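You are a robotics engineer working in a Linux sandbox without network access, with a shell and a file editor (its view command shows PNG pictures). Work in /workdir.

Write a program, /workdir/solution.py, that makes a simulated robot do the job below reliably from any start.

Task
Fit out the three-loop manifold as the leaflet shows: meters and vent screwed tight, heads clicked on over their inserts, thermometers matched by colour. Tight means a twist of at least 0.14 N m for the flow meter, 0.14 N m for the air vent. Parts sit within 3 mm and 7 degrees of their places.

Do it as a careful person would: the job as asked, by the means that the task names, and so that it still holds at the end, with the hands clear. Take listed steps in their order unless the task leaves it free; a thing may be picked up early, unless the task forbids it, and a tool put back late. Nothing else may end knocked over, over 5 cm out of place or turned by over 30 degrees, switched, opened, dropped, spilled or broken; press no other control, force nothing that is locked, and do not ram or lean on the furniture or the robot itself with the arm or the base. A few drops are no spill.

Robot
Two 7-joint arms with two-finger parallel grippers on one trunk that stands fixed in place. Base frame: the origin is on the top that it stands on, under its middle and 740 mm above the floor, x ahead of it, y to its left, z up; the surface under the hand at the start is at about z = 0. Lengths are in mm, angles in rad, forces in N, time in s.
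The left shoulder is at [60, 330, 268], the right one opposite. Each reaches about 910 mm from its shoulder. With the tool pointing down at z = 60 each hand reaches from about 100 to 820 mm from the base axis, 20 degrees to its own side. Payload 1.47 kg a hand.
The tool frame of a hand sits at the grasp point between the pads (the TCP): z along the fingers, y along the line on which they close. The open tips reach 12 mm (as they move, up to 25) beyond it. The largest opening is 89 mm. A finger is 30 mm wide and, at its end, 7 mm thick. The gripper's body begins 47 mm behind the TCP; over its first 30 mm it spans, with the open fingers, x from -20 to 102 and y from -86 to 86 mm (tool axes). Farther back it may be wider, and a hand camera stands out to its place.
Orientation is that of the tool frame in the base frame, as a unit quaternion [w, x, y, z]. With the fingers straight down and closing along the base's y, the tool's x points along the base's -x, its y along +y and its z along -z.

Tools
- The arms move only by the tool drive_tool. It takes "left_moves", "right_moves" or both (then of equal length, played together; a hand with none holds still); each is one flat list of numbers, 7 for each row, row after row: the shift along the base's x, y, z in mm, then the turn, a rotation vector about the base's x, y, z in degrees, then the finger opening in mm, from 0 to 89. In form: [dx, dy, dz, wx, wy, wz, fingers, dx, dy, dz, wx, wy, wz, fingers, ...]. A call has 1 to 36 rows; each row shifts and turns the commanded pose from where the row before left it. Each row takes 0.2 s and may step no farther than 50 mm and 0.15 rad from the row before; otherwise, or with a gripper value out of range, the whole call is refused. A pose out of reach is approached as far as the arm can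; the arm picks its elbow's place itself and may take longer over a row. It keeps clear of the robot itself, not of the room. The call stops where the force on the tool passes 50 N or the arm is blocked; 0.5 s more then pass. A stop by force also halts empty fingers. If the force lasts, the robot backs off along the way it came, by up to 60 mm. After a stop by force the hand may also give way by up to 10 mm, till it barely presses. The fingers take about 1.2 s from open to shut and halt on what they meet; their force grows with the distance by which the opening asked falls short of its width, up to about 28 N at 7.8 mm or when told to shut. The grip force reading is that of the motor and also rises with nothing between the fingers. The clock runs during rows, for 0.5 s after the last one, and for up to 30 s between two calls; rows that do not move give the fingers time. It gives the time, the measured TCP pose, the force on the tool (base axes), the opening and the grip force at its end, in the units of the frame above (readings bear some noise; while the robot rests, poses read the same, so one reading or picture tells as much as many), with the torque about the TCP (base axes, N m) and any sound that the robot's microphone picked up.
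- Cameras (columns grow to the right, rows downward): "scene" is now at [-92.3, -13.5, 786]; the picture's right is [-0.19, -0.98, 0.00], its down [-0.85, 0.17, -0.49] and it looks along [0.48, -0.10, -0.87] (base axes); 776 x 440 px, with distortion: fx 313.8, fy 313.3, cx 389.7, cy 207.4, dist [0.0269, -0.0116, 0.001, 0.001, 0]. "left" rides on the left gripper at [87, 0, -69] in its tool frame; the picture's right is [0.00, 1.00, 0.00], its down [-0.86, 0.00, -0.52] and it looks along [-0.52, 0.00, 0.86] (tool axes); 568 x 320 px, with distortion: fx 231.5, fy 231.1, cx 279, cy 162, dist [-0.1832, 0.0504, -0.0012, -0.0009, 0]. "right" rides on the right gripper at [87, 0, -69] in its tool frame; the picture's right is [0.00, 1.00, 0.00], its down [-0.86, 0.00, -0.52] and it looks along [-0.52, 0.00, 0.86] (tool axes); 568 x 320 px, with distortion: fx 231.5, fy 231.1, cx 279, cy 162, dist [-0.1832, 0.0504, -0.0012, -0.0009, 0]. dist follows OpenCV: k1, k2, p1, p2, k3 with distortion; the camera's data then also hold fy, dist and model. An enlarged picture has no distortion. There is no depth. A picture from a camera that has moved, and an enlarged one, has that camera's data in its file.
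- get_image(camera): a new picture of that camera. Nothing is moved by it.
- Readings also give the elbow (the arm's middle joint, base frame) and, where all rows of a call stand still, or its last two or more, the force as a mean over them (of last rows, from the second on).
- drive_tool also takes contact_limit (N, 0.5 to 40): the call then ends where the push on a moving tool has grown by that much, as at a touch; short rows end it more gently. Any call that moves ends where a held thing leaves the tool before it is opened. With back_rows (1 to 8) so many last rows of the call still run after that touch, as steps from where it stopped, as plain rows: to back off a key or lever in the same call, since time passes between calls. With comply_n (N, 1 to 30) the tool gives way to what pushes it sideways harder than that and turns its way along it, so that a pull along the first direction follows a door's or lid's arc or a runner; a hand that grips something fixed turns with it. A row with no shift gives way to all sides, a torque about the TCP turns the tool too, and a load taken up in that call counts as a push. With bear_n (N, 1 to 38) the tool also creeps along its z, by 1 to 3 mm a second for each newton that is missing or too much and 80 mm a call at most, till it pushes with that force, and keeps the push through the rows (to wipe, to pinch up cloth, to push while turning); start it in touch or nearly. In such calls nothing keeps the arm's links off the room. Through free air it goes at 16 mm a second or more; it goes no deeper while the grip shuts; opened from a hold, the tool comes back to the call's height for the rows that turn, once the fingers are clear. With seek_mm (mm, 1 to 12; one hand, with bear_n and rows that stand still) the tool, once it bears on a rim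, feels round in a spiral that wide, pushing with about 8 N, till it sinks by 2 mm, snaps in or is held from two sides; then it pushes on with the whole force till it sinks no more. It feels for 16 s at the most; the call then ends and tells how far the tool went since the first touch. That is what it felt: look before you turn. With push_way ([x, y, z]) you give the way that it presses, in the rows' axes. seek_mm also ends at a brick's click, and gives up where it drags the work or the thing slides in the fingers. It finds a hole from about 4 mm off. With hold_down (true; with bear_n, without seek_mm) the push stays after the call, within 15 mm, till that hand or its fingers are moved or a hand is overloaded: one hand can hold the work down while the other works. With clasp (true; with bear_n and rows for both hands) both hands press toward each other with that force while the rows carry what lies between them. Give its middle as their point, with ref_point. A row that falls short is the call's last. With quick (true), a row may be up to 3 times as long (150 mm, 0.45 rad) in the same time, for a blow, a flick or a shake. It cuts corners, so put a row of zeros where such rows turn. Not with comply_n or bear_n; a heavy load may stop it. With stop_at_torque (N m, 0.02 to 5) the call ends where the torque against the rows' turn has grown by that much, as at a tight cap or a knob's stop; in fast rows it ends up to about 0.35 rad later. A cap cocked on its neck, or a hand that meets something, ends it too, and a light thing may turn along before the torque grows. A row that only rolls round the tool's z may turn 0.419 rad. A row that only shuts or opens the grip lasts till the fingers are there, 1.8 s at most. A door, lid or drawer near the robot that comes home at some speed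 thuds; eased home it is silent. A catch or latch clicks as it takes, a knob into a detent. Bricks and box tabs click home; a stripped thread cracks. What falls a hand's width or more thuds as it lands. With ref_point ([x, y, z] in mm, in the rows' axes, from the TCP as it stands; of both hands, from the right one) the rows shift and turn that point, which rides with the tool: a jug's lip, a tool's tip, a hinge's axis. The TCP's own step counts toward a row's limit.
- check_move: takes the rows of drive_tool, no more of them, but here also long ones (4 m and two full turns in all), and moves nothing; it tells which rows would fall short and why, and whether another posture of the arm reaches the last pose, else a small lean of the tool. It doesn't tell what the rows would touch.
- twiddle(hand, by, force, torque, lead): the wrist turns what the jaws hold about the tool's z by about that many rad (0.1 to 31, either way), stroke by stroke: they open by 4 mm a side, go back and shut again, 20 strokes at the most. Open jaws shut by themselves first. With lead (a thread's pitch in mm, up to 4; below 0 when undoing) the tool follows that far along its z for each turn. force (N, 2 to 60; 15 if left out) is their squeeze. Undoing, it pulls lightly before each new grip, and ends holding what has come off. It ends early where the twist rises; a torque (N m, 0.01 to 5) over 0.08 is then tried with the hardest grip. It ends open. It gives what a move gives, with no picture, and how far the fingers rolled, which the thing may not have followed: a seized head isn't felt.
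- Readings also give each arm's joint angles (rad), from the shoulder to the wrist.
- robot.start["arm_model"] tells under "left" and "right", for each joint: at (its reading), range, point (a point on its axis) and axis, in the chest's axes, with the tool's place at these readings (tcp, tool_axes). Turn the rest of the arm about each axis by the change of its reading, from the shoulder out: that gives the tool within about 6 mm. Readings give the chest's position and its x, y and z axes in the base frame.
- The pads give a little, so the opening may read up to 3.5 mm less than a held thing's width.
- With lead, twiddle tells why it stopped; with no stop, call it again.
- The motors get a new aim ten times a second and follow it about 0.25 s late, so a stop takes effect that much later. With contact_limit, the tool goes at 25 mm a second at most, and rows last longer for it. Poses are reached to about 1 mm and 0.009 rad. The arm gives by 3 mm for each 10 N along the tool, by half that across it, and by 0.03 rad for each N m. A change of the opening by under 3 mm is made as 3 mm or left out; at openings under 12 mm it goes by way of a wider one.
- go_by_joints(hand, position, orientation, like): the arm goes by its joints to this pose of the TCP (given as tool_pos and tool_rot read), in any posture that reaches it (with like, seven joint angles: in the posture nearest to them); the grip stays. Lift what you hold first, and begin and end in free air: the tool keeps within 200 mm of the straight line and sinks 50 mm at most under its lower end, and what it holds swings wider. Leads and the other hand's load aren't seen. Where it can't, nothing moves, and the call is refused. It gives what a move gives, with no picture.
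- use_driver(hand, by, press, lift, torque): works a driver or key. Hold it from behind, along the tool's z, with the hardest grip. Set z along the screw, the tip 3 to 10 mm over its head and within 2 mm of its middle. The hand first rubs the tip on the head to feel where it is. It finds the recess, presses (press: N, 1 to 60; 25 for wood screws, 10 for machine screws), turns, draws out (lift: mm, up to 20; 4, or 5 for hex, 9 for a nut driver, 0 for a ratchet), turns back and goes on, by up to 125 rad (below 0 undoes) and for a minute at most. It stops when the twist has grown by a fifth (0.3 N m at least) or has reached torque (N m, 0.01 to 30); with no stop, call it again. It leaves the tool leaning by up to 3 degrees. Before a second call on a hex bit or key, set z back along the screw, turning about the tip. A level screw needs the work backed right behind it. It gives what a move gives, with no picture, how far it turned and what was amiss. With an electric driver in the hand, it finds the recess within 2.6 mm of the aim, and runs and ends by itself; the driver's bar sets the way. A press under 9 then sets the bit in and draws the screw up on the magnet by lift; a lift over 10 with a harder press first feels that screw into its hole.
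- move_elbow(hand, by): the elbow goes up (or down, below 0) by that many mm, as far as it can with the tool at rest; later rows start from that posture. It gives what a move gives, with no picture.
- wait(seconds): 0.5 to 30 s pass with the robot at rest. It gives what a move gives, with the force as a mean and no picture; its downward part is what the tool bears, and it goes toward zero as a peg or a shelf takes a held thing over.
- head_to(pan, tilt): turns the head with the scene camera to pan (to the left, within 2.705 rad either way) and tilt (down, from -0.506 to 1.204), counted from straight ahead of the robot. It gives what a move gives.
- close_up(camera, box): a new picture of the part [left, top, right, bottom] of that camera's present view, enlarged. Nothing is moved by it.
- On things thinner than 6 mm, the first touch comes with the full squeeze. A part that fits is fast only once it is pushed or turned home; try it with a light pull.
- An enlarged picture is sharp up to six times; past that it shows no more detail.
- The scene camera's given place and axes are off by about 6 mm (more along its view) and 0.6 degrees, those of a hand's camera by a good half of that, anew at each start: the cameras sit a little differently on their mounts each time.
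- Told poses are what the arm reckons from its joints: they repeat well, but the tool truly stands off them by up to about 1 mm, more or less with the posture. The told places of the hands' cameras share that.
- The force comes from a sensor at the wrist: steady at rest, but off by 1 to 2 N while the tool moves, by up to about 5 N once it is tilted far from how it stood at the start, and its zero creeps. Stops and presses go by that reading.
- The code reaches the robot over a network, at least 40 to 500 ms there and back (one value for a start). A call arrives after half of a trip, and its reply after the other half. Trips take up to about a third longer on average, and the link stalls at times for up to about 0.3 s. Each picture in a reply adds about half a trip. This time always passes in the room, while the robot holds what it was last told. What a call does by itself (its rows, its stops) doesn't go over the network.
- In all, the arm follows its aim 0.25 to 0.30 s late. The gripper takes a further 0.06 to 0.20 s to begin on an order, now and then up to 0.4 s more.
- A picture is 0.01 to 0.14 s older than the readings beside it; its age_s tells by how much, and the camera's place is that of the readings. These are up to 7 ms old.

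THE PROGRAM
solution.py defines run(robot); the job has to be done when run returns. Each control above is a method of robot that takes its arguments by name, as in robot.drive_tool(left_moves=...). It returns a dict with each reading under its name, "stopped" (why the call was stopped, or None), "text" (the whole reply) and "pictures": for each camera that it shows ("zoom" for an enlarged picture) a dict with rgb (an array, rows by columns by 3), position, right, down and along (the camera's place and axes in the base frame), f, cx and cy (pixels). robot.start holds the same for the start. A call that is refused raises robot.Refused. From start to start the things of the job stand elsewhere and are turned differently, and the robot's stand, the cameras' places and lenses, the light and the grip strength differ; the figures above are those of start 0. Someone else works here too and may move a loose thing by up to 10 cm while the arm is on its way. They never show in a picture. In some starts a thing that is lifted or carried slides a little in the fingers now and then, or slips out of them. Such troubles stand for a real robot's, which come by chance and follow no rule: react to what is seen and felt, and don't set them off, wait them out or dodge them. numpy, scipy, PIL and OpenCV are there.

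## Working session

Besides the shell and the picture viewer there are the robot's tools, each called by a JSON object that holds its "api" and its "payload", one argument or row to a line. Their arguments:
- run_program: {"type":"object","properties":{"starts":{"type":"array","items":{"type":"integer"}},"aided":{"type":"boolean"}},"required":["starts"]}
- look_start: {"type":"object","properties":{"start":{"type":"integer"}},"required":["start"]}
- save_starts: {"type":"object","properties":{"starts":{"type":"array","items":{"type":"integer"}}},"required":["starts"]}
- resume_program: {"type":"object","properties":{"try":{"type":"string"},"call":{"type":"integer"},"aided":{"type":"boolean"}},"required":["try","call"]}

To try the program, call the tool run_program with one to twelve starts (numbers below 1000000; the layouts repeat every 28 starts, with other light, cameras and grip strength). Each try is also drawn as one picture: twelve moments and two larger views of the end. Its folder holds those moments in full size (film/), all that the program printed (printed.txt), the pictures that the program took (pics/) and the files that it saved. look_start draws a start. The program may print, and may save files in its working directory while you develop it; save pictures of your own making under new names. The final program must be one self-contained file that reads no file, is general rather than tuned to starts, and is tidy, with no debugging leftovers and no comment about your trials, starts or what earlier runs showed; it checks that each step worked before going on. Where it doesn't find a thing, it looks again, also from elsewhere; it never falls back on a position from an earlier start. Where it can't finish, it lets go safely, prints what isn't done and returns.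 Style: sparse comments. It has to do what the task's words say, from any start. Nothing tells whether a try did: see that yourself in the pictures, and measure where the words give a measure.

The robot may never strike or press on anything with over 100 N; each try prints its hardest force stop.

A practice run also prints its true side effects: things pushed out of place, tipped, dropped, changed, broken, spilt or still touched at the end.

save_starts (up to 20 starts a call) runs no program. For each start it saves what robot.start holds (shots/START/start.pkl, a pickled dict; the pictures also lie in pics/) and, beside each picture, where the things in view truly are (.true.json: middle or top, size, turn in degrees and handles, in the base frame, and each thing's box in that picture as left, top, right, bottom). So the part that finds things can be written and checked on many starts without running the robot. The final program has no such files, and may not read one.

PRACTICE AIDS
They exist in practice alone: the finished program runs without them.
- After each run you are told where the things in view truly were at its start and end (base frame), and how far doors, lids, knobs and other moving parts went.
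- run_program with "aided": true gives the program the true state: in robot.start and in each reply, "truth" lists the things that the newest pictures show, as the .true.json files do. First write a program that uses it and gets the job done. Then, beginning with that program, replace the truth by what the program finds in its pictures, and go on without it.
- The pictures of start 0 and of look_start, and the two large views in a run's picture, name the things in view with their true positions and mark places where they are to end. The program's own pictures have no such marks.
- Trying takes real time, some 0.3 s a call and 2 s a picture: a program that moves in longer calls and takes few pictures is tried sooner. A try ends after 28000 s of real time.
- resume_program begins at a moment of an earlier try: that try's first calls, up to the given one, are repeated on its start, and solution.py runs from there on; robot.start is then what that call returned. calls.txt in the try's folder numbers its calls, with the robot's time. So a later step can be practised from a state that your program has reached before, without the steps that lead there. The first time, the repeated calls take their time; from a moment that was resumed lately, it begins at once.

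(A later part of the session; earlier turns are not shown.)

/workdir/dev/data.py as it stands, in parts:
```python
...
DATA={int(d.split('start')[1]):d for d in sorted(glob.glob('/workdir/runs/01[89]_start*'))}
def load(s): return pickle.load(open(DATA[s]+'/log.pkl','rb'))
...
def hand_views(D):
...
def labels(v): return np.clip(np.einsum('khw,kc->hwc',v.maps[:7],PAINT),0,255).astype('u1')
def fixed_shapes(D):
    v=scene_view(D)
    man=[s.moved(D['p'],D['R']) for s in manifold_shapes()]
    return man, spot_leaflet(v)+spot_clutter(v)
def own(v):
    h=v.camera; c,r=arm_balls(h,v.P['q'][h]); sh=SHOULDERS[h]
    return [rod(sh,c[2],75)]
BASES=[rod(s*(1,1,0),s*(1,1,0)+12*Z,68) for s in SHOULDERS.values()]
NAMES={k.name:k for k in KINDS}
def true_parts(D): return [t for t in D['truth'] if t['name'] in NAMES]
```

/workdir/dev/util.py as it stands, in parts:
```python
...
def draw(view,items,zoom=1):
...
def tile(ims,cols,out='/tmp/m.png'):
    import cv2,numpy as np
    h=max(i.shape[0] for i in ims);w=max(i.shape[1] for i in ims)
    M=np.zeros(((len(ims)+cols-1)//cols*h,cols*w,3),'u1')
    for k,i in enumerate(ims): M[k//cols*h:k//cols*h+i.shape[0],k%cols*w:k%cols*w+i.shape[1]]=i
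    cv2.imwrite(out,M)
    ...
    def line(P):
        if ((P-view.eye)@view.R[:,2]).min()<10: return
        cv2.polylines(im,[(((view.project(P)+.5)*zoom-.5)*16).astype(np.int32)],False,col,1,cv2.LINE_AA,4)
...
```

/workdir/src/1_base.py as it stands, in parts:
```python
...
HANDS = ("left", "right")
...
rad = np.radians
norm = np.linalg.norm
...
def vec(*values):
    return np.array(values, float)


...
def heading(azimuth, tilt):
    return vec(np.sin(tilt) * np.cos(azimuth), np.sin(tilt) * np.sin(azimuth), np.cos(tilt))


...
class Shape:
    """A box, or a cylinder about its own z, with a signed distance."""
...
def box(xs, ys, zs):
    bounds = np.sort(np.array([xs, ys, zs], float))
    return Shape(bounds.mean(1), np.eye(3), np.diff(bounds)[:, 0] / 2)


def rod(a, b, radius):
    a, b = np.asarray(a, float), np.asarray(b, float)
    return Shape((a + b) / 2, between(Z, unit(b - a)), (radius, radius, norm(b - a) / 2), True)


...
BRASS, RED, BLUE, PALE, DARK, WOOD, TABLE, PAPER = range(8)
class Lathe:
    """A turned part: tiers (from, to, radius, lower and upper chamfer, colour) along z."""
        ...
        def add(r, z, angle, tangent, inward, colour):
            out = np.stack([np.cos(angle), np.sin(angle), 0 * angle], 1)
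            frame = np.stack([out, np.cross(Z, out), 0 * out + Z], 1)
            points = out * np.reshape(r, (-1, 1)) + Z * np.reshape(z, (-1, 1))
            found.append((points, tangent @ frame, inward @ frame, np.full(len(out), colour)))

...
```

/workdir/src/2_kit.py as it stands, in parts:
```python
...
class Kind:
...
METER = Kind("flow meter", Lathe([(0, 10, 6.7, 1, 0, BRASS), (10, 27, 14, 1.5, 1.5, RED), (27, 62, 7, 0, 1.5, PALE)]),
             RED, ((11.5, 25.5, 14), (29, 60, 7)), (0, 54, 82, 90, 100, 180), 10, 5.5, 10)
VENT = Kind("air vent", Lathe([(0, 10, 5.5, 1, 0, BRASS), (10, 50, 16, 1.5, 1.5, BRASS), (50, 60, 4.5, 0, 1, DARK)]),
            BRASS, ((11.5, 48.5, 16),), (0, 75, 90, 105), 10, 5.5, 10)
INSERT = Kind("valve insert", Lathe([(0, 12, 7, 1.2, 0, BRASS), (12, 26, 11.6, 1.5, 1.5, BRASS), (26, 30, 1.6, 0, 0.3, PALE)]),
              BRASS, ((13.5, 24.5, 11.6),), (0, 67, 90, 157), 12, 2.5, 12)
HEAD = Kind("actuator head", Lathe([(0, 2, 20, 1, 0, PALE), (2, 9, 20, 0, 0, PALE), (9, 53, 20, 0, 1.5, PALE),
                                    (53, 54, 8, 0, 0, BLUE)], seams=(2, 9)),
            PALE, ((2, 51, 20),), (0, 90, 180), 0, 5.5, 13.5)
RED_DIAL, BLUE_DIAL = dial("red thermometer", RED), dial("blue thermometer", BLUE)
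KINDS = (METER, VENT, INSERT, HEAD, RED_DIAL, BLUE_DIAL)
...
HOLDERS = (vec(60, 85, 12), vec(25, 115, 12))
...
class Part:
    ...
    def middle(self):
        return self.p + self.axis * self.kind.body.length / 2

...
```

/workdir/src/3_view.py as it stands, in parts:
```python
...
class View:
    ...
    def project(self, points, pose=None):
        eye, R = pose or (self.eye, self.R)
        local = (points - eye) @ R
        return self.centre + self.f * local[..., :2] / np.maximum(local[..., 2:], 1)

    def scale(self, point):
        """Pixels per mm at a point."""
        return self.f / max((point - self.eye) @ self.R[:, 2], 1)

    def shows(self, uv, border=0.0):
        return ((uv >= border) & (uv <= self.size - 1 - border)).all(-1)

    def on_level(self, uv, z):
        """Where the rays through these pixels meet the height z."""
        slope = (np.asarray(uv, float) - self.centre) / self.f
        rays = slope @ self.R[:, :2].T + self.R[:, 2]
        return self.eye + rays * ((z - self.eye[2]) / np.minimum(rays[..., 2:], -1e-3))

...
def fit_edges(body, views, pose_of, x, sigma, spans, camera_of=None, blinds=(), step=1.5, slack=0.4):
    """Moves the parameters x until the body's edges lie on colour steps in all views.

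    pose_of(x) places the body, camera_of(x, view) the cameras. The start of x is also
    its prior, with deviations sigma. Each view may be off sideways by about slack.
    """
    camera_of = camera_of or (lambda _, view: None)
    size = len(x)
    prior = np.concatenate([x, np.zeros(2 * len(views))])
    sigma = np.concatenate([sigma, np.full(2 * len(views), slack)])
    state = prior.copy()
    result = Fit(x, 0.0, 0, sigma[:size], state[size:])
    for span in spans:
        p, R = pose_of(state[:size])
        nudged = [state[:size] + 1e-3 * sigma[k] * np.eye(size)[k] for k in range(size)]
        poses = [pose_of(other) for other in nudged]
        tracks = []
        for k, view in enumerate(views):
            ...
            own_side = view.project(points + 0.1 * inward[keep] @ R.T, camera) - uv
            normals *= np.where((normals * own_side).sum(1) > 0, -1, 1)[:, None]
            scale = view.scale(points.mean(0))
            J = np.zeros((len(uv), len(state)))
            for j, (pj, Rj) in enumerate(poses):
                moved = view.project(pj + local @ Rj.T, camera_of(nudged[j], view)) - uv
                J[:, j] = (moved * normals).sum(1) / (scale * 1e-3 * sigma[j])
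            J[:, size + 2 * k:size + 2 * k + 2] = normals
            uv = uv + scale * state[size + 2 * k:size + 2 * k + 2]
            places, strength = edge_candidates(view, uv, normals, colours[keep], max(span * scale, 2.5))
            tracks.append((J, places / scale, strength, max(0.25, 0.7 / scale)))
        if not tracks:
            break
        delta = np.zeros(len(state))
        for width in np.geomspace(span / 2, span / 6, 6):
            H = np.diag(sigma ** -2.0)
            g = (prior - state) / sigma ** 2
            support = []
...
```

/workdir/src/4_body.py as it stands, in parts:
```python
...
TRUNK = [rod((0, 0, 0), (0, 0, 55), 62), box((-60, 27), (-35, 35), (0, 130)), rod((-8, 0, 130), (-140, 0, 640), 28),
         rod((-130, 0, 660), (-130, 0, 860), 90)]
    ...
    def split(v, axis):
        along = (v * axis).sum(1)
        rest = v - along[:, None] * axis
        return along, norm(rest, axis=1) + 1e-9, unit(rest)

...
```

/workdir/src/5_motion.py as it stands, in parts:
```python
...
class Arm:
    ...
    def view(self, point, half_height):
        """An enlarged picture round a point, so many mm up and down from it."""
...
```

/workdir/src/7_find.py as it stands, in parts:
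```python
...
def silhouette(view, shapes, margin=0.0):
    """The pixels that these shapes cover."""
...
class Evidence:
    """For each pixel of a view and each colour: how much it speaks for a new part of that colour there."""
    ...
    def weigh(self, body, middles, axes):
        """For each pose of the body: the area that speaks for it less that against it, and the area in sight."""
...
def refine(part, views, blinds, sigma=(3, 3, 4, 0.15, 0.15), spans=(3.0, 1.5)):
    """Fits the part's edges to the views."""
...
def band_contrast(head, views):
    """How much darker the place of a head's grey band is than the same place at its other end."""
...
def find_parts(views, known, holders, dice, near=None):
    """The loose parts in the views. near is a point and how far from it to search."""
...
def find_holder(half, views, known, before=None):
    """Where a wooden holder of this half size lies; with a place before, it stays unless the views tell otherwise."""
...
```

```bash
cd /workdir && cat > dev/evalfind.py <<'E'
exec(open('/workdir/dev/data.py').read())
dice=np.random.default_rng(0)
starts=[int(a) for a in sys.argv[2:]] or list(DATA)
ims=[]
for s in starts:
    D=load(s); VV=hand_views(D); man,clut=fixed_shapes(D); T=true_parts(D)
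    known=man[1:]+clut+TRUNK+BASES
    S=[v for v in VV if v.tag=='survey']
    holders=[find_holder(half,[v for v in S if v.camera==h],man+clut+TRUNK) for h,half in zip(HANDS,HOLDERS)]
    sup=holders+man[:1]
    if sys.argv[1]=='survey': groups=[[v for v in S if v.camera==h] for h in HANDS]
    else:
        N=[v for v in VV if v.tag=='near']; groups=[]
        for v in N:
            c=v.on_level(v.centre,20)
            if groups and len(groups[-1])==1 and norm(groups[-1][0].on_level(v.centre,20)-c)<20: groups[-1].append(v)
            else: groups.append([v])
    errs=[];bad=[];seen=set();t0=time.time();lo=[]
    for G in groups:
        REJECTS.clear(); c=G[0].on_level(G[0].centre,20)
        for v in G: v.blinds+=own(v)
        P=find_parts(G,known,sup,dice,None if sys.argv[1]=='survey' else (c,110)); flag=False
        for p in P:
            d=[norm(p.middle-t['centre']) if t['name']==p.kind.name else 999 for t in T]; k=int(np.argmin(d))
            tl=np.degrees(np.arccos(p.axis[2]))
            if d[k]<8: 
                if sys.argv[1]=='survey' or norm((p.middle-c)[:2])<25: seen.add(k); errs.append([*(p.middle-T[k]['centre']),tl-T[k]['tilt']]); lo.append((p.score,p.info[1]))
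            if d[k]>4 or abs(tl-T[k]['tilt'])>12: bad.append(f"{p.kind.name}{p.middle.round()} d={d[k]:.0f} tilt {tl:.0f}/{T[k]['tilt']} sup={p.score:.2f} fr={p.info[1]:.2f} n={p.sightings}"); flag=True
        if sys.argv[1]!='survey' and not any(norm((p.middle-c)[:2])<25 for p in P): flag=True
        if flag: ims+=[draw(v,[(p.kind.body,p.p,p.R) for p in P]+[(p.kind.body,p.p,p.R,(255,0,255)) for p in REJECTS]) for v in G]
    e=np.array(errs)
    print(s,len(T),'rms',np.sqrt((e**2).mean(0)).round(1),'min',np.min(lo,0).round(2),'t',round((time.time()-t0)/len(groups),1),'MISS',[(t['name'],t['centre']) for k,t in enumerate(T) if k not in seen])
    for b in bad: print('    ',b)
pickle.dump(ims,open('/tmp/ims.pkl','wb'))
if ims: tile(ims[:12],3)
E
python3 dev/evalfind.py survey
```

```text
20 12 rms [ 0.5  0.4  2.  72.2] min [0.31 0.46] t 2.2 MISS [('valve insert', [294.0, -6.0, 15.0]), ('blue thermometer', [247.0, 149.0, 22.0])]
     valve insert[209.  -2.  15.] d=1 tilt 153/0 sup=0.45 fr=0.69 n=1
     valve insert[129.  41.  12.] d=3 tilt 167/0 sup=0.60 fr=0.57 n=1
     red thermometer[ 435. -693.   22.] d=851 tilt 102/0 sup=0.37 fr=0.43 n=2
     red thermometer[ 471. -741.   18.] d=904 tilt 93/0 sup=0.46 fr=0.40 n=1
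     red thermometer[ 427. -623.   22.] d=781 tilt 102/0 sup=0.35 fr=0.26 n=2
     actuator head[ 272. -662.   25.] d=5 tilt 70/90 sup=0.38 fr=0.78 n=3
     actuator head[ 356. -633.   21.] d=1 tilt 71/90 sup=0.31 fr=0.76 n=3
24 12 rms [ 1.1  1.1  3.3 59.1] min [0.46 0.42] t 1.6 MISS [('valve insert', [290.0, 464.0, 27.0]), ('valve insert', [403.0, 513.0, 15.0]), ('blue thermometer', [117.0, 556.0, 18.0]), ('flow meter', [303.0, -131.0, 45.0])]
     valve insert[224. 411.  20.] d=6 tilt 167/0 sup=0.46 fr=0.42 n=2
     valve insert[404. 512.  24.] d=9 tilt 172/0 sup=0.41 fr=0.40 n=2
     air vent[348. -72.  21.] d=7 tilt 87/90 sup=0.51 fr=0.78 n=1
9 12 rms [ 1.   1.4  3.  62. ] min [0.38 0.28] t 1.3 MISS [('valve insert', [155.0, 151.0, 15.0]), ('flow meter', [338.0, -495.0, 45.0])]
     valve insert[358.  46.  16.] d=5 tilt 164/80 sup=0.49 fr=0.28 n=1
     actuator head[ 385. -564.   26.] d=3 tilt 175/0 sup=0.50 fr=0.46 n=3
     actuator head[ 284. -631.   26.] d=6 tilt 65/90 sup=0.38 fr=0.78 n=2
     air vent[ 286. -272.   25.] d=5 tilt 96/84 sup=0.53 fr=0.44 n=1
0 12 rms [ 0.5  1.4  2.5 72.8] min [0.36 0.51] t 1.3 MISS [('valve insert', [241.0, 62.0, 15.0]), ('flow meter', [326.0, -492.0, 45.0])]
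     valve insert[240.  64.  24.] d=10 tilt 155/0 sup=0.42 fr=0.41 n=2
     valve insert[181. 127.  12.] d=3 tilt 165/0 sup=0.52 fr=0.58 n=1
     valve insert[320. 110.  12.] d=3 tilt 160/0 sup=0.54 fr=0.51 n=1
     actuator head[ 246. -579.   24.] d=5 tilt 71/90 sup=0.36 fr=0.84 n=3
     actuator head[ 370. -600.   24.] d=4 tilt 87/90 sup=0.58 fr=0.84 n=3
1 12 rms [ 1.2  1.4  1.5 75. ] min [0.38 0.35] t 1.3 MISS [('valve insert', [322.0, 417.0, 15.0]), ('actuator head', [386.0, -298.0, 27.0])]
     valve insert[350. 347.  16.] d=4 tilt 154/0 sup=0.46 fr=0.55 n=1
     actuator head[ 388. -297.   36.] d=9 tilt 175/0 sup=0.49 fr=0.45 n=3
     actuator head[ 289. -270.   29.] d=2 tilt 180/0 sup=0.59 fr=0.55 n=3
     air vent[428. -99.  17.] d=2 tilt 75/90 sup=0.38 fr=0.35 n=1
12 12 rms [ 1.2  0.9  2.5 86.6] min [0.47 0.29] t 1.8 MISS [('air vent', [377.0, -124.0, 16.0])]
     actuator head[141. 753.  24.] d=981 tilt 93/90 sup=0.33 fr=0.43 n=2
     actuator head[602. 295.  30.] d=600 tilt 16/0 sup=0.57 fr=0.27 n=1
     valve insert[306. 461.  34.] d=7 tilt 160/0 sup=0.47 fr=0.33 n=3
     valve insert[382. 401.  13.] d=2 tilt 163/0 sup=0.48 fr=0.47 n=1
     actuator head[ 398. -267.   27.] d=2 tilt 175/0 sup=0.58 fr=0.47 n=3
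     actuator head[ 193. -489.   34.] d=237 tilt 158/90 sup=0.35 fr=0.84 n=1
     air vent[ 376. -124.   27.] d=12 tilt 88/90 sup=0.52 fr=0.68 n=1
17 12 rms [1.1 0.9 1.8 7.4] min [0.4  0.36] t 1.4 MISS [('valve insert', [287.0, 363.0, 15.0]), ('valve insert', [409.0, 446.0, 15.0]), ('flow meter', [268.0, -190.0, 45.0])]
     red thermometer[423. 542.  14.] d=4 tilt 2/0 sup=0.88 fr=0.92 n=1
     valve insert[406. 444.  25.] d=11 tilt 158/0 sup=0.48 fr=0.50 n=2
     air vent[ 360. -126.   27.] d=2 tilt 109/88 sup=0.40 fr=0.71 n=2
19 12 rms [ 0.9  1.8  3.2 92.5] min [0.38 0.42] t 1.6 MISS [('valve insert', [237.0, -117.0, 27.0]), ('blue thermometer', [127.0, 185.0, 22.0])]
     actuator head[127. 185.  41.] d=807 tilt 175/90 sup=0.30 fr=0.44 n=2
     actuator head[565.  56.  37.] d=709 tilt 97/0 sup=0.44 fr=0.81 n=0
     valve insert[199.  14.  12.] d=3 tilt 162/0 sup=0.38 fr=0.58 n=1
     valve insert[ 240. -124.   19.] d=11 tilt 156/0 sup=0.39 fr=0.44 n=1
     valve insert[220.  64.  21.] d=6 tilt 163/0 sup=0.47 fr=0.42 n=3
     actuator head[ 358. -619.   27.] d=3 tilt 180/0 sup=0.67 fr=0.60 n=3
     actuator head[  57. -617.   27.] d=7 tilt 65/90 sup=0.43 fr=0.80 n=2
2 12 rms [ 0.9  0.7  1.5 48.2] min [0.38 0.37] t 1.3 MISS [('valve insert', [141.0, 502.0, 27.0])]
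     valve insert[142. 501.  35.] d=8 tilt 172/0 sup=0.44 fr=0.69 n=2
     valve insert[432. 381.  15.] d=1 tilt 159/0 sup=0.51 fr=0.45 n=1
     actuator head[ 186. -306.   23.] d=3 tilt 105/90 sup=0.38 fr=0.45 n=2
21 12 rms [ 1.3  1.2  2.7 87.4] min [0.31 0.33] t 1.9 MISS [('blue thermometer', [34.0, 157.0, 18.0])]
     actuator head[539. 155.  52.] d=756 tilt 106/0 sup=0.30 fr=0.86 n=1
     valve insert[316. 154.  33.] d=7 tilt 157/0 sup=0.46 fr=0.66 n=2
     valve insert[159. 155.  19.] d=4 tilt 164/0 sup=0.40 fr=0.71 n=2
     actuator head[ 306. -564.   27.] d=1 tilt 179/0 sup=0.63 fr=0.52 n=3
     actuator head[ 177. -613.   24.] d=4 tilt 89/90 sup=0.58 fr=0.57 n=2
23 12 rms [ 1.   0.7  1.9 59.8] min [0.45 0.34] t 1.6 MISS [('valve insert', [259.0, 413.0, 15.0]), ('valve insert', [304.0, 428.0, 15.0]), ('actuator head', [341.0, -356.0, 20.0])]
     actuator head[ 321. -262.   27.] d=1 tilt 179/0 sup=0.55 fr=0.61 n=3
     actuator head[ 343. -355.   37.] d=17 tilt 84/90 sup=0.34 fr=0.81 n=1
     air vent[381. -87.  25.] d=4 tilt 92/93 sup=0.57 fr=0.42 n=1
3 12 rms [ 0.5  1.   3.  49.9] min [0.32 0.33] t 1.7 MISS [('valve insert', [67.0, 96.0, 12.0])]
     valve insert[178.  78.  32.] d=5 tilt 164/0 sup=0.40 fr=0.61 n=2
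     actuator head[ 189. -632.   25.] d=6 tilt 70/90 sup=0.32 fr=0.73 n=2
     actuator head[ 364. -686.   25.] d=6 tilt 88/90 sup=0.51 fr=0.81 n=2
5 12 rms [1.3 1.5 1.6 4.5] min [0.4  0.35] t 1.3 MISS [('valve insert', [173.0, 73.0, 15.0]), ('valve insert', [265.0, 62.0, 15.0]), ('blue thermometer', [102.0, 31.0, 18.0])]
     valve insert[171.  74.  24.] d=9 tilt 162/0 sup=0.44 fr=0.61 n=2
     valve insert[322.  35.  15.] d=4 tilt 163/157 sup=0.43 fr=0.35 n=1
8 12 rms [ 0.8  0.6  3.1 70.4] min [0.38 0.44] t 1.2 MISS [('blue thermometer', [240.0, 230.0, 22.0])]
     actuator head[241. 229.  51.] d=815 tilt 175/90 sup=0.33 fr=0.45 n=4
     valve insert[172. 204.  18.] d=3 tilt 165/0 sup=0.38 fr=0.50 n=2
     valve insert[366. 117.  22.] d=7 tilt 165/0 sup=0.53 fr=0.60 n=2
     actuator head[ 390. -571.   24.] d=5 tilt 79/90 sup=0.47 fr=0.82 n=2
     actuator head[ 121. -645.   25.] d=5 tilt 89/90 sup=0.71 fr=0.96 n=1
```

```bash
cd /workdir && cat > dev/label.py <<'E'
exec(open('/workdir/dev/data.py').read())
out={}
for s in DATA:
    D=load(s); VV=hand_views(D); man,clut=fixed_shapes(D); T=true_parts(D); known=man[1:]+clut+TRUNK+BASES
    S=[v for v in VV if v.tag=='survey']
    holders=[find_holder(half,[v for v in S if v.camera==h],man+clut+TRUNK) for h,half in zip(HANDS,HOLDERS)]
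    W=[Evidence(v,known) for v in VV if v.tag=='near']; res=[]
    for t in T:
        k=NAMES[t['name']]; c=vec(*t['centre'])
        w=sorted([e for e in W if e.view.shows(e.view.project(c),25)],key=lambda e:norm(e.view.project(c)-e.view.centre))[:4]
        if not w: continue
        az=rad(np.arange(0,360,6)); A=heading(az,np.full(60,rad(t['tilt']))).T
        sc=sum(e.weigh(k.body,np.tile(c,(60,1)),A)[0] for e in w); a=A[sc.argmax()]
        g=Part(k,c-a*k.body.length/2,a); vs=[e.view for e in w]
        if k is HEAD and abs(a[2])<.5 and band_contrast(g,vs)<0: g=Part(k,c+a*k.body.length/2,-a)
        p=refine(g,vs,known+holders,sigma=(1.5,1.5,1,.08,.08))
        res.append((k.name,p.p,p.axis,p.score,c,t['tilt']))
    out[s]=dict(parts=res,holders=[(h.centre,h.R,h.half) for h in holders])
    print(s,' '.join(f"{r[0].split()[-1][:4]}{r[5]}:{r[3]:.2f}/{norm(r[1]+r[2]*NAMES[r[0]].body.length/2-r[4]):.1f}" for r in res))
pickle.dump(out,open('/workdir/dev/labels.pkl','wb'))
E
python3 dev/label.py
```

```text
20 inse0:0.62/0.7 inse0:0.66/0.6 inse0:0.59/0.4 ther0:0.66/0.9 ther0:0.84/0.8 head90:0.63/2.0 mete90:0.75/0.7 head90:0.74/2.6 mete101:0.70/0.7 head90:0.61/2.3 mete90:0.74/0.6 vent0:0.66/0.4
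24 inse0:0.47/1.5 inse0:0.53/1.0 inse0:0.54/1.3 ther0:0.77/1.0 ther0:0.86/1.1 head90:0.63/3.4 mete101:0.71/2.1 head90:0.68/3.8 mete100:0.68/1.3 head90:0.69/3.6 mete0:0.61/1.1 vent90:0.57/1.2
9 inse0:0.66/0.6 inse80:0.59/0.8 inse157:0.57/0.3 ther90:0.55/0.5 ther0:0.82/1.1 head0:0.60/1.8 mete90:0.70/1.5 head90:0.71/2.7 mete100:0.70/1.8 head90:0.63/3.3 mete0:0.50/1.8 vent84:0.56/1.9
0 inse0:0.55/0.9 inse0:0.58/0.3 inse0:0.58/0.2 ther0:0.80/1.0 ther0:0.84/0.9 head90:0.66/3.5 mete90:0.72/0.9 head90:0.72/2.6 mete90:0.72/1.2 head90:0.72/2.8 vent90:0.56/1.7 mete0:0.58/1.0
1 inse0:0.66/2.0 inse0:0.67/2.3 ther6:0.72/2.3 ther0:0.83/2.0 head0:0.58/2.3 mete82:0.59/0.6 head0:0.56/2.2 mete90:0.64/1.9 head90:0.63/4.3 mete90:0.71/1.2 vent90:0.45/0.7 inse0:0.57/1.6
12 inse0:0.70/0.6 inse0:0.55/0.9 ther0:0.88/1.4 head0:0.61/1.4 mete90:0.73/0.8 head90:0.71/3.4 mete100:0.76/1.4 head90:0.64/3.9 mete0:0.62/1.6 vent90:0.60/1.3 inse0:0.54/1.2 ther0:0.78/1.7
17 inse0:0.69/1.1 inse0:0.62/1.1 ther90:0.57/1.8 ther0:0.88/1.4 head90:0.63/2.1 mete90:0.73/0.6 head90:0.63/3.5 mete0:0.63/0.8 head90:0.62/2.2 mete0:0.62/0.6 vent88:0.56/0.7 inse0:0.62/1.5
19 inse0:0.55/0.9 inse0:0.61/1.0 inse0:0.51/0.8 ther0:0.72/0.7 ther0:0.86/0.7 head90:0.66/4.1 mete90:0.72/1.6 head0:0.64/2.4 mete90:0.68/2.3 head90:0.60/3.4 mete90:0.69/2.4 vent90:0.57/1.9
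2 inse0:0.63/0.8 inse0:0.59/1.2 ther90:0.48/0.4 ther0:0.87/1.0 head0:0.66/0.9 mete90:0.66/1.5 head0:0.63/1.4 mete90:0.66/0.8 head90:0.69/1.7 mete90:0.69/1.1 vent90:0.57/0.7 inse0:0.53/0.3
21 inse0:0.53/1.2 inse0:0.45/1.0 inse90:0.39/1.9 ther0:0.75/1.4 ther0:0.85/1.4 head0:0.59/1.5 mete100:0.69/1.2 head0:0.51/1.6 mete100:0.67/1.2 head90:0.59/4.0 mete82:0.61/1.0 vent90:0.58/0.9
23 inse0:0.53/0.8 inse0:0.51/0.9 inse0:0.48/0.7 ther90:0.58/0.4 ther0:0.80/1.0 head0:0.59/1.4 mete90:0.69/0.8 head90:0.62/3.2 mete90:0.66/1.1 head90:0.63/2.6 mete90:0.66/0.8 vent93:0.46/1.2
3 inse67:0.38/1.2 inse0:0.60/0.9 inse0:0.54/1.1 ther0:0.74/1.0 ther90:0.57/0.9 head90:0.60/4.5 mete100:0.63/0.5 head90:0.64/4.0 mete90:0.59/0.4 head90:0.64/4.3 mete90:0.66/1.1 vent90:0.48/1.2
5 inse0:0.57/1.9 inse0:0.58/1.8 inse157:0.44/2.2 ther0:0.76/1.4 ther0:0.80/1.1 head90:0.65/3.6 mete90:0.75/0.5 head90:0.69/2.3 mete90:0.68/0.7 head90:0.69/3.5 mete90:0.68/0.8 vent90:0.55/2.1
8 inse0:0.53/1.0 inse90:0.53/0.6 inse0:0.50/0.6 ther0:0.65/1.2 ther0:0.83/0.7 head90:0.64/3.2 mete90:0.70/0.4 head90:0.66/3.7 mete100:0.70/0.3 head90:0.72/2.9 mete100:0.63/0.7 vent89:0.61/0.8
```

```bash
cd /workdir && cat >> dev/data.py <<'E'
def crop(v,items,c,mm=45,px=280):
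    z=px/(2*mm*v.scale(c)); im=draw(v,items,z); u,w=((v.project(c)+.5)*z).astype(int)
    im=cv2.copyMakeBorder(im,px,px,px,px,cv2.BORDER_CONSTANT); return im[max(w+px//2,0):w+px//2+px,max(u+px//2,0):u+px//2+px]
E
cat > /tmp/a.py <<'E'
exec(open('/workdir/dev/data.py').read())
L=pickle.load(open('dev/labels.pkl','rb')); ims=[]
for s,idx in ((3,(5,0,11)),(24,(7,0,10)),(21,(5,2,4))):
    D=load(s); N=[v for v in hand_views(D) if v.tag=='near']
    for i in idx:
        n,p,a,sc,c,tl=L[s]['parts'][i]; k=NAMES[n]; P=Part(k,p,a); d=P.middle-c; print(n,d.round(1),'along',round(d@a,1))
        for v in sorted(N,key=lambda v:norm(v.project(c)-v.centre))[:2]: ims.append(crop(v,[(k.body,p,P.R)],c,k.body.length*.5+12))
tile(ims,6)
E
python3 /tmp/a.py
```

```text
actuator head [0.2 1.7 4.2] along 1.8
valve insert [ 0.9  0.2 -0.7] along -1.1
air vent [ 0.   0.7 -0.9] along 0.1
actuator head [ 1.7 -0.3  3.4] along 1.7
valve insert [ 0.8 -1.  -0.8] along -0.8
flow meter [ 0.5 -0.5  0.9] along 0.9
actuator head [ 0.1 -0.7  1.3] along 1.3
valve insert [ 1.1 -1.5 -0.2] along 1.4
red thermometer [ 1.   0.5 -0.9] along -0.9
```

View /tmp/m.png

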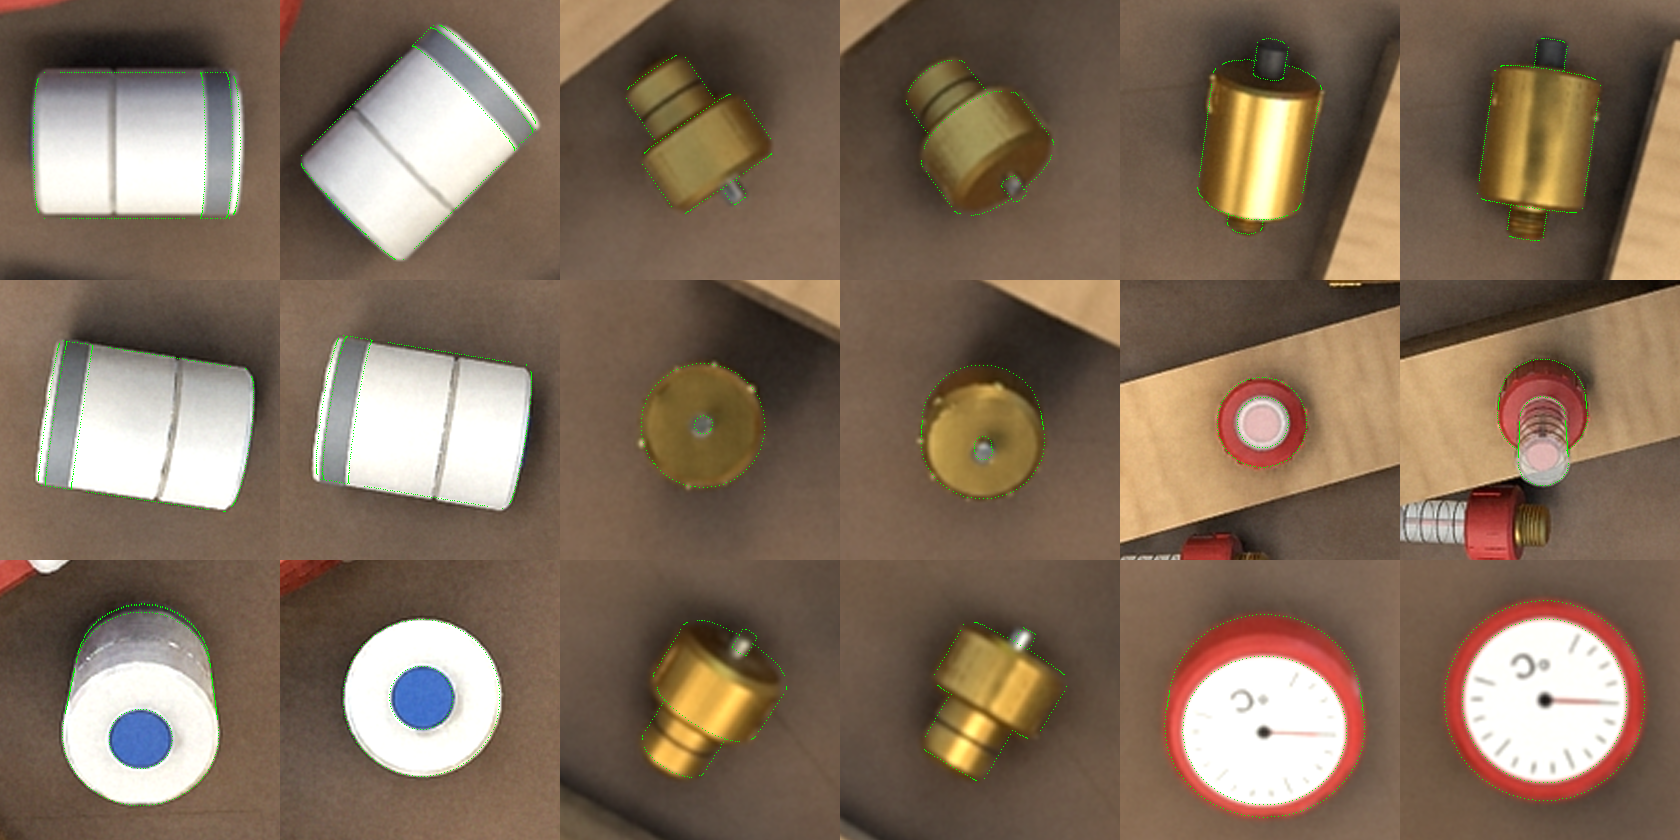

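```bash
cd /workdir && python3 - <<'E'
p='src/2_kit.py'; s=open(p).read()
a=s.index('HEAD = Kind('); b=s.index('RED_DIAL, BLUE_DIAL =')
s=s[:a]+'''HEAD = Kind("actuator head", Lathe([(0, 2.4, 20, 1, 0, PALE), (2.4, 9.9, 20, 0, 0, PALE), (9.9, 54, 20, 0, 1.5, PALE)],
                                   face=(8, BLUE), seams=(2.4, 9.9)),
            PALE, ((2, 52, 20),), (0, 90, 180), 0, 5.5, 13.5)
'''+s[b:]
open(p,'w').write(s)
p='src/3_view.py'; s=open(p).read()
s=s.replace("""    its prior, with deviations sigma. Each view may be off sideways by about slack.""","""    its prior, with deviations sigma. Each view may be off sideways by about slack, and blur
    may make the body look a little larger or smaller.""")
s=s.replace("prior = np.concatenate([x, np.zeros(2 * len(views))])","prior = np.concatenate([x, np.zeros(2 * len(views) + 1)])")
s=s.replace("sigma = np.concatenate([sigma, np.full(2 * len(views), slack)])","sigma = np.concatenate([sigma, np.full(2 * len(views), slack), [0.3]])")
s=s.replace("""            uv = uv + scale * state[size + 2 * k:size + 2 * k + 2]
""","""            J[:, -1] = 1 / scale
            uv = uv + scale * state[size + 2 * k:size + 2 * k + 2] + state[-1] * normals
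""")
open(p,'w').write(s)
E
python3 dev/label.py | cut -c1-230 | head -6
cat > /tmp/a.py <<'E'
exec(open('/workdir/dev/data.py').read())
L=pickle.load(open('dev/labels.pkl','rb')); rng=np.random.default_rng(0); S={}
for s in DATA:
    D=load(s); man,clut=fixed_shapes(D); H=[Shape(*h) for h in L[s]['holders']]
    parts=[Part(NAMES[n],p,a) for n,p,a,*_ in L[s]['parts']]
    for v in hand_views(D):
        if v.tag=='cal': continue
        soft=cv2.GaussianBlur(v.image,(0,0),.8); ok=~silhouette(v,v.blinds+man[1:]+TRUNK+own(v),4)
        def add(name,mask,n=40,er=3):
            m=cv2.erode((mask&ok).astype('u1'),np.ones((er,er),'u1'))>0; px=soft[m]
            if len(px): S.setdefault(name,[]).append(px[rng.choice(len(px),min(n,len(px)))])
        allp=silhouette(v,[x for p in parts for x in p.shapes],2)
        for p in parts:
            sh=p.shapes; k=p.kind; M=[silhouette(v,[x]) for x in sh]; occ=silhouette(v,H) if p.middle[2]<21 else np.zeros_like(ok)
            if k is METER: add('meter',M[1]&~M[0]&~M[2]&~occ); add('glass' if abs(p.axis[2])<.5 else 'glassup',M[2]&~occ&(~M[1] if abs(p.axis[2])<.5 else True))
            elif k in(VENT,INSERT): add('brass',M[1]&~M[2]&~occ); 
            if k is VENT: add('cap',M[2]&~M[1]&~occ)
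            if k is HEAD:
                disc=lambda m:silhouette(v,[rod(p.p+p.axis*53.9,p.p+p.axis*54,8+m)])
                add('head',(M[2]|M[1])&~disc(2)&~occ)
                if p.axis[2]>.9: add('disc',disc(0))
            if k in(RED_DIAL,BLUE_DIAL): add(k.name,M[1]&~M[0]&~occ&~silhouette(v,[rod(p.p+p.axis*34.9,p.p+p.axis*35,17)]),er=3)
        add('wood',silhouette(v,H+man[:1])&~allp,100,7)
        far=silhouette(v,[box((0,500),(D['p'][1]-450,D['p'][1]+560),(-.1,0))])
        add('table',far&~silhouette(v,H+man+clut+BASES,5)&~allp,200)
        add('shadow',far&~silhouette(v,H+man+clut+BASES,3)&~allp&silhouette(v,[x for p in parts for x in p.shapes],8),100)
S={k:np.vstack(x) for k,x in S.items()}; pickle.dump(S,open('/tmp/S.pkl','wb'))
col={'table':(90,90,90),'shadow':(40,40,40),'wood':(60,160,60),'brass':(0,200,255),'meter':(0,0,255),'red thermometer':(120,0,255),'blue thermometer':(255,80,0),'disc':(255,200,0),'head':(200,0,200),'glass':(160,160,0),'glassup':(150,150,255),'cap':(0,90,140)}
A=np.full((700,800,3),255,'u1');B=A.copy()
for k,c in col.items():
    x=np.log(S[k][rng.choice(len(S[k]),2500)]); u=x[:,0]-x[:,1]; w=x[:,2]-x[:,1]
    print(k,len(S[k]),'u',np.percentile(u,[3,50,97]).round(2),'v',np.percentile(w,[3,50,97]).round(2),'v-u',np.percentile(w-u,[3,50,97]).round(2),'G',np.exp(np.percentile(x[:,1],[3,50,97])).round())
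    for a,b,g in zip(u,w,x[:,1]): cv2.circle(A,(int(350+a*280),int(260-b*280)),1,c,-1); cv2.circle(B,(int(520+(b-a)*220),int(690-(g-2.8)*220)),1,c,-1)
for t in np.arange(-2.5,2,.5):
    cv2.line(A,(int(350+t*280),0),(int(350+t*280),700),(200,200,200)); cv2.line(A,(0,int(260-t*280)),(800,int(260-t*280)),(200,200,200)); cv2.line(B,(int(520+t*220),0),(int(520+t*220),700),(200,200,200))
tile([A,B],2)
E
python3 /tmp/a.py
```

```text
20 inse0:0.63/0.4 inse0:0.67/0.4 inse0:0.60/0.4 ther0:0.67/1.0 ther0:0.84/0.9 head90:0.66/1.7 mete90:0.76/0.2 head90:0.75/1.4 mete101:0.71/0.8 head90:0.65/1.4 mete90:0.75/0.7 vent0:0.66/0.4
24 inse0:0.48/1.2 inse0:0.53/1.0 inse0:0.56/1.1 ther0:0.77/1.0 ther0:0.86/1.1 head90:0.67/2.5 mete101:0.74/1.8 head90:0.71/2.8 mete100:0.70/1.5 head90:0.71/2.4 mete0:0.61/1.0 vent90:0.56/1.2
9 inse0:0.68/0.5 inse80:0.60/0.4 inse157:0.57/0.4 ther90:0.57/0.2 ther0:0.82/1.2 head0:0.61/1.5 mete90:0.72/1.9 head90:0.72/1.9 mete100:0.72/1.9 head90:0.67/2.1 mete0:0.50/1.7 vent84:0.56/1.9
0 inse0:0.56/0.6 inse0:0.59/0.4 inse0:0.59/0.2 ther0:0.80/1.0 ther0:0.84/1.0 head90:0.69/2.2 mete90:0.73/1.3 head90:0.73/1.8 mete90:0.73/0.9 head90:0.73/1.7 vent90:0.56/1.5 mete0:0.58/1.0
1 inse0:0.69/1.6 inse0:0.66/2.2 ther6:0.73/2.2 ther0:0.84/2.2 head0:0.58/1.6 mete82:0.63/0.7 head0:0.58/1.6 mete90:0.69/1.2 head90:0.65/3.1 mete90:0.72/0.6 vent90:0.46/0.5 inse0:0.57/1.6
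12 inse0:0.70/0.8 inse0:0.56/1.1 ther0:0.89/1.4 head0:0.61/1.2 mete90:0.75/0.7 head90:0.73/2.3 mete100:0.78/1.4 head90:0.66/2.8 mete0:0.62/1.4 vent90:0.60/1.3 inse0:0.56/1.3 ther0:0.79/1.9
table 87600 u [0.17 0.21 0.25] v [-0.27 -0.21 -0.16] v-u [-0.51 -0.42 -0.33] G [57. 81. 99.]
shadow 43392 u [0.14 0.21 0.26] v [-0.27 -0.2  -0.12] v-u [-0.52 -0.41 -0.27] G [41. 68. 90.]
wood 40751 u [0.15 0.21 0.3 ] v [-0.43 -0.34 -0.23] v-u [-0.73 -0.55 -0.38] G [ 48. 131. 159.]
brass 16020 u [0.1  0.24 0.46] v [-1.09 -0.73 -0.46] v-u [-1.53 -0.98 -0.6 ] G [ 35.  86. 186.]
meter 15281 u [0.56 1.03 1.27] v [-0.44 -0.11  0.  ] v-u [-1.54 -1.14 -0.76] G [22. 48. 82.]
red thermometer 3440 u [0.54 1.01 1.26] v [-0.39 -0.17 -0.04] v-u [-1.54 -1.19 -0.78] G [28. 51. 75.]
blue thermometer 3870 u [-0.56 -0.35  0.06] v [0.15 0.51 0.64] v-u [0.09 0.87 1.18] G [37. 67. 98.]
disc 2563 u [-0.54 -0.36 -0.14] v [0.27 0.48 0.57] v-u [0.4  0.85 1.1 ] G [ 78. 100. 123.]
head 14834 u [-0.06  0.01  0.11] v [-0.15 -0.03  0.07] v-u [-0.26 -0.04  0.12] G [ 72. 179. 237.]
glass 12686 u [-0.01  0.03  0.16] v [-0.1  -0.04  0.  ] v-u [-0.23 -0.08 -0.  ] G [ 88. 144. 221.]
glassup 2654 u [0.01 0.23 0.68] v [-0.2  -0.05 -0.  ] v-u [-0.75 -0.31 -0.03] G [ 56. 115. 233.]
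cap 3209 u [-0.04  0.06  0.25] v [-0.32 -0.05  0.06] v-u [-0.55 -0.11  0.09] G [22. 40. 72.]
```

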